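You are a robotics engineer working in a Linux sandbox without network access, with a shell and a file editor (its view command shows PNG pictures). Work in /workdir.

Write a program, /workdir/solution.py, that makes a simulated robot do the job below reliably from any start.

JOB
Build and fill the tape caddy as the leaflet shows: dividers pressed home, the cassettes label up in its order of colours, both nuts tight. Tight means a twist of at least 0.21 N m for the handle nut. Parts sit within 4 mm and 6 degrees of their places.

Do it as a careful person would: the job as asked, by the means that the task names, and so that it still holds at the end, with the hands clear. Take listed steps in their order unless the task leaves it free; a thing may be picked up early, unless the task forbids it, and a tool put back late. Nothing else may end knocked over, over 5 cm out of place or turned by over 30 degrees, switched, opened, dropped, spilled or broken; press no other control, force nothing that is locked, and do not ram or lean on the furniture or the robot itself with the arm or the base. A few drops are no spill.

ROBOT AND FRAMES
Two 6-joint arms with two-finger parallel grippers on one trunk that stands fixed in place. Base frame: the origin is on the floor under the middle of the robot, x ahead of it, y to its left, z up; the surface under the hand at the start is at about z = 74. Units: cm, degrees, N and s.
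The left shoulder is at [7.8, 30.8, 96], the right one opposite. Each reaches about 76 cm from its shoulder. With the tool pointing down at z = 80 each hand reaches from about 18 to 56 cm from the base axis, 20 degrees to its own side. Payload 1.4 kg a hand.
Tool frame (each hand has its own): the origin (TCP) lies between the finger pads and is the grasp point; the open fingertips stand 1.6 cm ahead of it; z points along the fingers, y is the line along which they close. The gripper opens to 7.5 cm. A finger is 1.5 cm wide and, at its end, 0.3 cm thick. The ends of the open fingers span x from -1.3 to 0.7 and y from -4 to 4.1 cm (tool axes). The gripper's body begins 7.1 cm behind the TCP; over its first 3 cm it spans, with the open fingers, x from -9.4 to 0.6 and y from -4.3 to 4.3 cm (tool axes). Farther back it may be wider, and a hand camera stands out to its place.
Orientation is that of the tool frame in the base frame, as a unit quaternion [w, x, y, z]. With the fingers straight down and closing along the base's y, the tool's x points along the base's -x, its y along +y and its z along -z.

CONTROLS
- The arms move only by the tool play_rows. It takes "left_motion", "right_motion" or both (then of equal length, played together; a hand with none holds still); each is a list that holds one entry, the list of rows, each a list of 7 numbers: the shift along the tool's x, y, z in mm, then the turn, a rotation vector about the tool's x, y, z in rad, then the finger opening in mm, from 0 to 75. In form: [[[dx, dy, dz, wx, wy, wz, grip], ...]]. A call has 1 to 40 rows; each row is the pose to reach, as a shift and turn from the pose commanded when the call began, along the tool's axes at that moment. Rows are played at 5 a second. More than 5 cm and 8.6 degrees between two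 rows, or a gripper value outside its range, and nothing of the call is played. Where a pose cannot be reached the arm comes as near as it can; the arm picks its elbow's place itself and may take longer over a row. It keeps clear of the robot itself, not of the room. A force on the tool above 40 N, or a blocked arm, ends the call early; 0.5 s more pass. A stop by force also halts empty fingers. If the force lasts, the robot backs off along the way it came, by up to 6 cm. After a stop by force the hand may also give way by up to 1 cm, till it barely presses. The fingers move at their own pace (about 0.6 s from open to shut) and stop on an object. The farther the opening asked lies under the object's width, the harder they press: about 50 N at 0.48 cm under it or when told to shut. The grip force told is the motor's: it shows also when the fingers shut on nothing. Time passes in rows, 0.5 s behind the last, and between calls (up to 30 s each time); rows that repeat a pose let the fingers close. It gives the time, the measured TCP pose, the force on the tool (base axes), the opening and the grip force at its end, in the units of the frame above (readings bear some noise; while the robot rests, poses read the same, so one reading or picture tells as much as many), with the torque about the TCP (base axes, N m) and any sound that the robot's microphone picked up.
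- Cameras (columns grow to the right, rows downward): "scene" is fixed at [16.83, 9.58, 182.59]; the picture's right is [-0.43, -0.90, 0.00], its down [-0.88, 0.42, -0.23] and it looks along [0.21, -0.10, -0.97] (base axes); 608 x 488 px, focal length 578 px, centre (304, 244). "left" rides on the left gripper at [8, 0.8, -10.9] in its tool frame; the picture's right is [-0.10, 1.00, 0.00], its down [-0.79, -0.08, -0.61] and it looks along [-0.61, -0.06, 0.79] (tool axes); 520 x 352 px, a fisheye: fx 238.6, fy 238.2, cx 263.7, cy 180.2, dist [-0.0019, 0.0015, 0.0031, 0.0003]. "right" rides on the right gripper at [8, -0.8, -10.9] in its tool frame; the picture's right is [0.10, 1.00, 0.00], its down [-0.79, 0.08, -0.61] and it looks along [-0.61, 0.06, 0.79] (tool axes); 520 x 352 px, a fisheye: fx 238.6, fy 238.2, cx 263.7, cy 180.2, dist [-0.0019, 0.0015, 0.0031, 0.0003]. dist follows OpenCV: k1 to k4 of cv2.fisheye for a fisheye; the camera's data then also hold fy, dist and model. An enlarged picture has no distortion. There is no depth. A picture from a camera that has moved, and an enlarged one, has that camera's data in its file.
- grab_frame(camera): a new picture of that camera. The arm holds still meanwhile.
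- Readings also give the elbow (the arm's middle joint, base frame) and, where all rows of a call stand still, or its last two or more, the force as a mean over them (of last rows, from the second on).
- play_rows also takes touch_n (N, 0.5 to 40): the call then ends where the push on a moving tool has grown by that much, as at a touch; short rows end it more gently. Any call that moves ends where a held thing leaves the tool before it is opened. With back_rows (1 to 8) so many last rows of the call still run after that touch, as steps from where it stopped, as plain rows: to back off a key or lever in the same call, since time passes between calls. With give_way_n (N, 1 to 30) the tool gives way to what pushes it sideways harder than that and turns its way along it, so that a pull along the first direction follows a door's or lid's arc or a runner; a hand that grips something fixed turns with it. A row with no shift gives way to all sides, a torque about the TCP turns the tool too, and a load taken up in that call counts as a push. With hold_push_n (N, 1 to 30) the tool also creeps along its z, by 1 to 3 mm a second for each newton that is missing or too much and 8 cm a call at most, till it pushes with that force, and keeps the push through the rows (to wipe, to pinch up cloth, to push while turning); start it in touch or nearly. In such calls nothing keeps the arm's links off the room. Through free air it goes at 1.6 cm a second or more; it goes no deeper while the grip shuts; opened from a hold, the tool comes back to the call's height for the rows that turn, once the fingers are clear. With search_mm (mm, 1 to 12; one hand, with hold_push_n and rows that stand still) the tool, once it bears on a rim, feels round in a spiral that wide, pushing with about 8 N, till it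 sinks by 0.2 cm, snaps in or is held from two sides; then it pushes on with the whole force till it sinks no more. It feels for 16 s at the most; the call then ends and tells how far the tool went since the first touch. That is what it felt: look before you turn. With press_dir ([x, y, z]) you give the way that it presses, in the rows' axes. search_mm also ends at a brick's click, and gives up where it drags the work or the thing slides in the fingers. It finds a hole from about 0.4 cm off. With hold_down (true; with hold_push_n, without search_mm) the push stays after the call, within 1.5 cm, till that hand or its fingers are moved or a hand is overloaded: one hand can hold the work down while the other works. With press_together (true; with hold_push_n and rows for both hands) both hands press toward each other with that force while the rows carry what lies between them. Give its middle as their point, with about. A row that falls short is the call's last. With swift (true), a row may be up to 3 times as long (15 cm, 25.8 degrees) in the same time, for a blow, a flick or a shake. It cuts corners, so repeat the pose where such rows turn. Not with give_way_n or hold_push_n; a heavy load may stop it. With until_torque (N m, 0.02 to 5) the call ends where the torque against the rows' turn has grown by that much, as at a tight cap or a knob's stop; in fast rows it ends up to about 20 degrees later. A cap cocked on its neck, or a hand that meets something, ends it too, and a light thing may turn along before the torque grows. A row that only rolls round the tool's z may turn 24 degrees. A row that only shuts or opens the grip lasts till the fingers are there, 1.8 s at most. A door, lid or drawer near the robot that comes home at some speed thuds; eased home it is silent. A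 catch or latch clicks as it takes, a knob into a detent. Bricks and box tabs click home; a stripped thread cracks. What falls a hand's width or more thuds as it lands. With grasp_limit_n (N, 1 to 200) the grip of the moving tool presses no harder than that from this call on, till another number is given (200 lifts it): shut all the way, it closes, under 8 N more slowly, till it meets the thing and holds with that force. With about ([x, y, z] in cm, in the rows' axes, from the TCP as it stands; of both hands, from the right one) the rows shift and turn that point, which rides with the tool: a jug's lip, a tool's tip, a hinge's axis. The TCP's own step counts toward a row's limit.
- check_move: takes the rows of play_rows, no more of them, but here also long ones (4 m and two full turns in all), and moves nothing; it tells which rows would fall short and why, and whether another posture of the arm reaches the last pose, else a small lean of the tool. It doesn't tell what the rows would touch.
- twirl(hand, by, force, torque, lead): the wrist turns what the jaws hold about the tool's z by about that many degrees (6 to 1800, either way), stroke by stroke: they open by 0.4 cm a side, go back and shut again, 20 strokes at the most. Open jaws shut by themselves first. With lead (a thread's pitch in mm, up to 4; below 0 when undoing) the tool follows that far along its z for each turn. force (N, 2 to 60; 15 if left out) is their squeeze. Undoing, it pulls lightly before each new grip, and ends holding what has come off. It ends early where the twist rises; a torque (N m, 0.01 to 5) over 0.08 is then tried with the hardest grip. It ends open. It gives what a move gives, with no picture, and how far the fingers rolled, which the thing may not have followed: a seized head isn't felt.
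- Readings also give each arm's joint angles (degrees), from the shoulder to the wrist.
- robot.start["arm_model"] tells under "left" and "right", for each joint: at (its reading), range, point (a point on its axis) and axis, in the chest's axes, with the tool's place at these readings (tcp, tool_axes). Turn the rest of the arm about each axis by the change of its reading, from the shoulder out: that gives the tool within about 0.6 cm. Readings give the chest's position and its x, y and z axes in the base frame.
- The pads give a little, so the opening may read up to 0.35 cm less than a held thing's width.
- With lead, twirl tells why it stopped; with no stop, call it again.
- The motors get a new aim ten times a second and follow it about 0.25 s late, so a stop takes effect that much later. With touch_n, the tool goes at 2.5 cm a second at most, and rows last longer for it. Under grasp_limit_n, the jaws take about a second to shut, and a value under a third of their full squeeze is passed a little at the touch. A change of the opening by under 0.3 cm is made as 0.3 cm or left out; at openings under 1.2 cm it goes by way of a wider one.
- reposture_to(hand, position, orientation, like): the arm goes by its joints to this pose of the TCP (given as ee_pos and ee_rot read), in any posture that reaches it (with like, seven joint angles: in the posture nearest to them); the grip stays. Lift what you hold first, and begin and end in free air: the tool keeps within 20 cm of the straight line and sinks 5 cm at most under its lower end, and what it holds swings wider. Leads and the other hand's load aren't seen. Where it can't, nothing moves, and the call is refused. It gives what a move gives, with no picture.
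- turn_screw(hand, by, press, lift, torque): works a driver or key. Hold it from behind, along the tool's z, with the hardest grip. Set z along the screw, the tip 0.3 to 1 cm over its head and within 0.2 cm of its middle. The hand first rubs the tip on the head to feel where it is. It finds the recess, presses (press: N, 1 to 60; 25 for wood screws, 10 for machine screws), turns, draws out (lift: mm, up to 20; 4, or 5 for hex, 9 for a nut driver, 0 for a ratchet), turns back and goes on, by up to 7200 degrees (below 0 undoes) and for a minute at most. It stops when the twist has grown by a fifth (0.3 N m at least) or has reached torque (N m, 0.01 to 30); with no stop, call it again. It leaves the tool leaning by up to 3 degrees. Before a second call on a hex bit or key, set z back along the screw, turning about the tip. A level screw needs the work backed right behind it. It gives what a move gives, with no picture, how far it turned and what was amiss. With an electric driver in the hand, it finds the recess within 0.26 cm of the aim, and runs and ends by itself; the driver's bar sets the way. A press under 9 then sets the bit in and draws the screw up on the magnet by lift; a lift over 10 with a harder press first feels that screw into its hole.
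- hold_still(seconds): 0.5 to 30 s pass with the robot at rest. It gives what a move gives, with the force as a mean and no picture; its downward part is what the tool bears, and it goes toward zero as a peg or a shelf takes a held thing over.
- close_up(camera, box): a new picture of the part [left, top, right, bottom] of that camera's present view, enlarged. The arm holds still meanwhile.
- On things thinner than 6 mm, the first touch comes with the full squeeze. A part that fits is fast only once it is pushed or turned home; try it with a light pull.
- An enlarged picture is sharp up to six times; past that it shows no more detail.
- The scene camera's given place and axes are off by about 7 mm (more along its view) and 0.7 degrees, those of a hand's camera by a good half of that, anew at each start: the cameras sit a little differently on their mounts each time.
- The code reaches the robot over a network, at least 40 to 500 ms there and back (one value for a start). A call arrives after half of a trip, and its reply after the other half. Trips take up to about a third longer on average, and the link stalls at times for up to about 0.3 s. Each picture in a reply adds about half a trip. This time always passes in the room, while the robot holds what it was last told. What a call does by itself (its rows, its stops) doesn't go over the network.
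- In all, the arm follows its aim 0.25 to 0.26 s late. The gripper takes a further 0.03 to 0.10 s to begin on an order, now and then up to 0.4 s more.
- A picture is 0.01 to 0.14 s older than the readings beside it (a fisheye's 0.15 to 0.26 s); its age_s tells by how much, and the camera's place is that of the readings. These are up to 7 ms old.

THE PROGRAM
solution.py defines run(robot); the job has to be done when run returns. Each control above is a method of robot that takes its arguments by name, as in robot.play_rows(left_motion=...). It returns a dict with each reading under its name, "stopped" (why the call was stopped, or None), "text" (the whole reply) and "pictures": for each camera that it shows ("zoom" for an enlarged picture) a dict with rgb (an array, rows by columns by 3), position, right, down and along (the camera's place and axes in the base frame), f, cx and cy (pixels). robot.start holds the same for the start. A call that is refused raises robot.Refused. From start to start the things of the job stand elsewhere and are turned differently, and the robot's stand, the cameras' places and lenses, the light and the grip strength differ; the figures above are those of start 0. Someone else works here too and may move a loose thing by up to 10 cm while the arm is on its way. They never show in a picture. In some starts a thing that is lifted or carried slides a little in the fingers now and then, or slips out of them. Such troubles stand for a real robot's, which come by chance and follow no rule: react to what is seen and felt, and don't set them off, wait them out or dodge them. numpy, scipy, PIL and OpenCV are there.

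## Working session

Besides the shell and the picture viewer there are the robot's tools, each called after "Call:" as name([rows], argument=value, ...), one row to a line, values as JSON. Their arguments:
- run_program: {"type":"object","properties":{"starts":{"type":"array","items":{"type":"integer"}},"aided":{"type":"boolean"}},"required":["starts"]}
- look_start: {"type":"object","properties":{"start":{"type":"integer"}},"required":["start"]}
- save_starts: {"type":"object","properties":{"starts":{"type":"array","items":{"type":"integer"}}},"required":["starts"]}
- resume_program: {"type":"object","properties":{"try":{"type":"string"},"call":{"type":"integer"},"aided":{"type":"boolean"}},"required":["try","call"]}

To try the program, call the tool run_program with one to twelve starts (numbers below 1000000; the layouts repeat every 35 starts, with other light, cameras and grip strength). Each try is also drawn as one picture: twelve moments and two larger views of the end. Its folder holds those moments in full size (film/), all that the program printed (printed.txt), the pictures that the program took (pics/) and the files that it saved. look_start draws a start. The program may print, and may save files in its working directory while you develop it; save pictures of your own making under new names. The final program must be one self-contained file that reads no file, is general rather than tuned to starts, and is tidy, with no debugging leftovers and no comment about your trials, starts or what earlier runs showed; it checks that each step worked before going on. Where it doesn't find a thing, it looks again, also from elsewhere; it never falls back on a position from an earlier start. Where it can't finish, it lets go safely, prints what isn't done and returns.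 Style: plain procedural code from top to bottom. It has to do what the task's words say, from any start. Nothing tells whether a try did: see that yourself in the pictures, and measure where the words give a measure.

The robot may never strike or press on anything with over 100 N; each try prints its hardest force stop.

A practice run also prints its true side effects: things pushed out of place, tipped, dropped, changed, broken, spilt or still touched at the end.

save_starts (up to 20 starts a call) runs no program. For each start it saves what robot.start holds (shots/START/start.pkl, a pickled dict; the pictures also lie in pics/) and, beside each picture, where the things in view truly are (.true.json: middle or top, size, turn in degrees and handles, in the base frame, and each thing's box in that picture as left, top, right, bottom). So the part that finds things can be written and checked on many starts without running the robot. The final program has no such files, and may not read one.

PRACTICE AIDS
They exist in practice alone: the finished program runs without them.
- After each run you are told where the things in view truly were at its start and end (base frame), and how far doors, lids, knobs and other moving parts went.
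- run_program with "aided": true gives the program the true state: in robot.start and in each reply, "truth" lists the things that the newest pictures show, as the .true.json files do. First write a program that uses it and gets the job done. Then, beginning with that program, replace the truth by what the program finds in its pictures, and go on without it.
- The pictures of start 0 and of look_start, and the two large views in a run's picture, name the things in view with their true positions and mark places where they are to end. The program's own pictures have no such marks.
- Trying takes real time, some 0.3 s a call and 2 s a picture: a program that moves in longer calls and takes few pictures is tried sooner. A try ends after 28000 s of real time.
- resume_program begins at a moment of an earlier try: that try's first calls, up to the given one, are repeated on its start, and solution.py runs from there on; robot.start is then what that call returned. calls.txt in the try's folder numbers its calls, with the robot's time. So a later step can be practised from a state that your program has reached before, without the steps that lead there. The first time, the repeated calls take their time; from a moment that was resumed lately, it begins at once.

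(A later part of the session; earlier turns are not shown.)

View /workdir/v/end59.png

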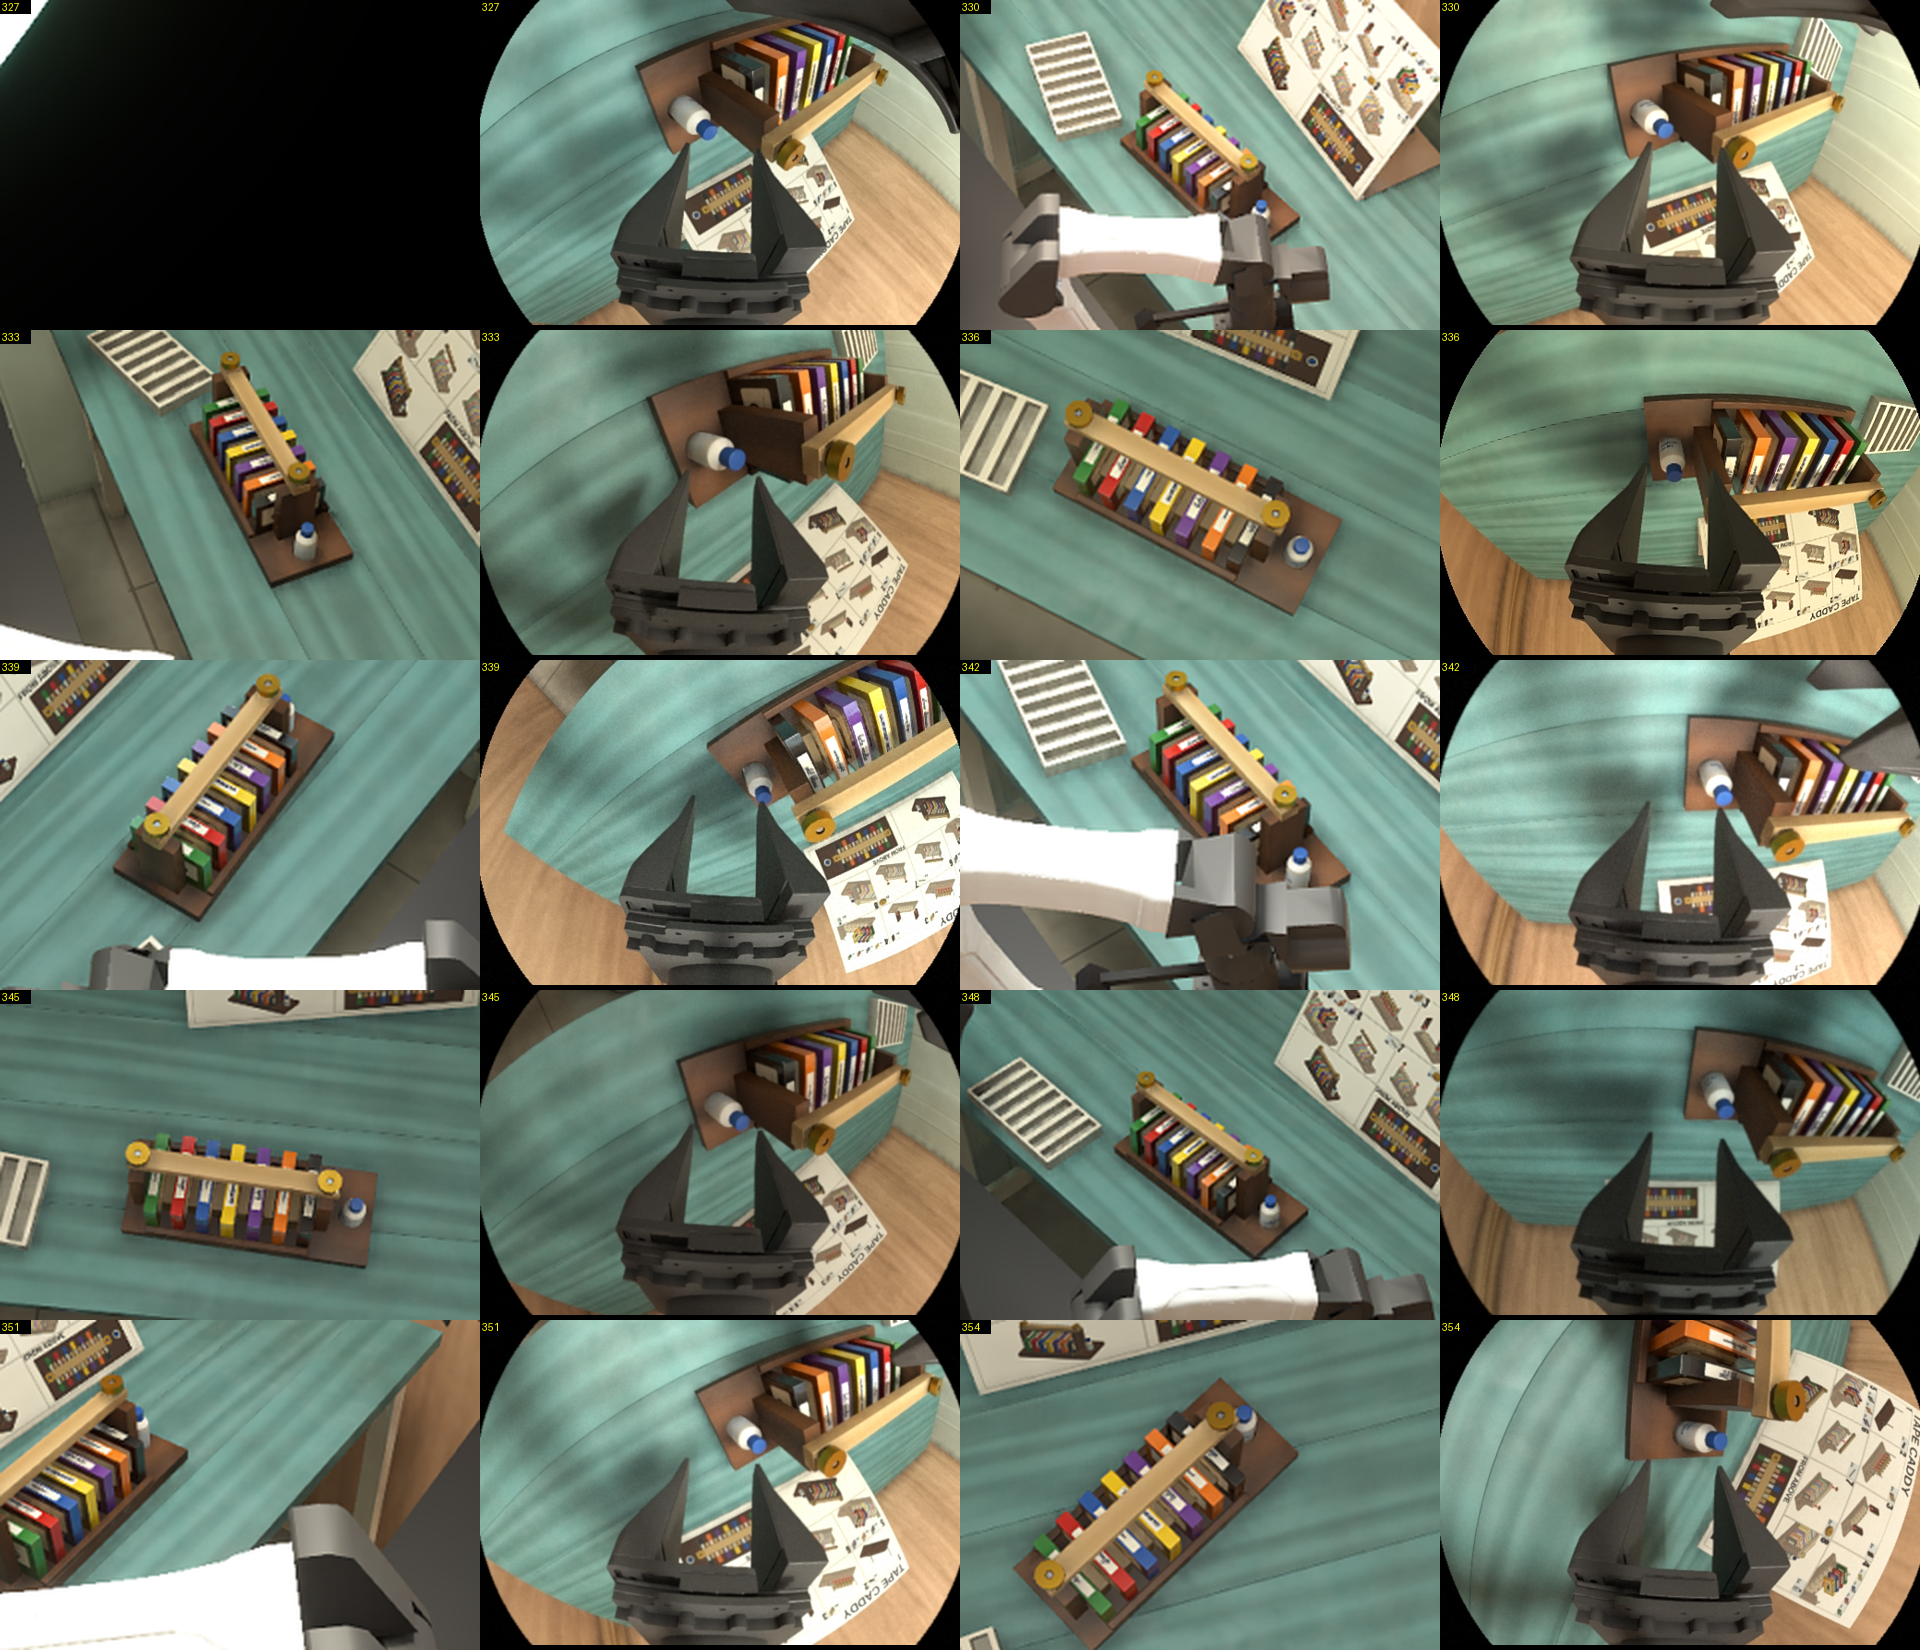

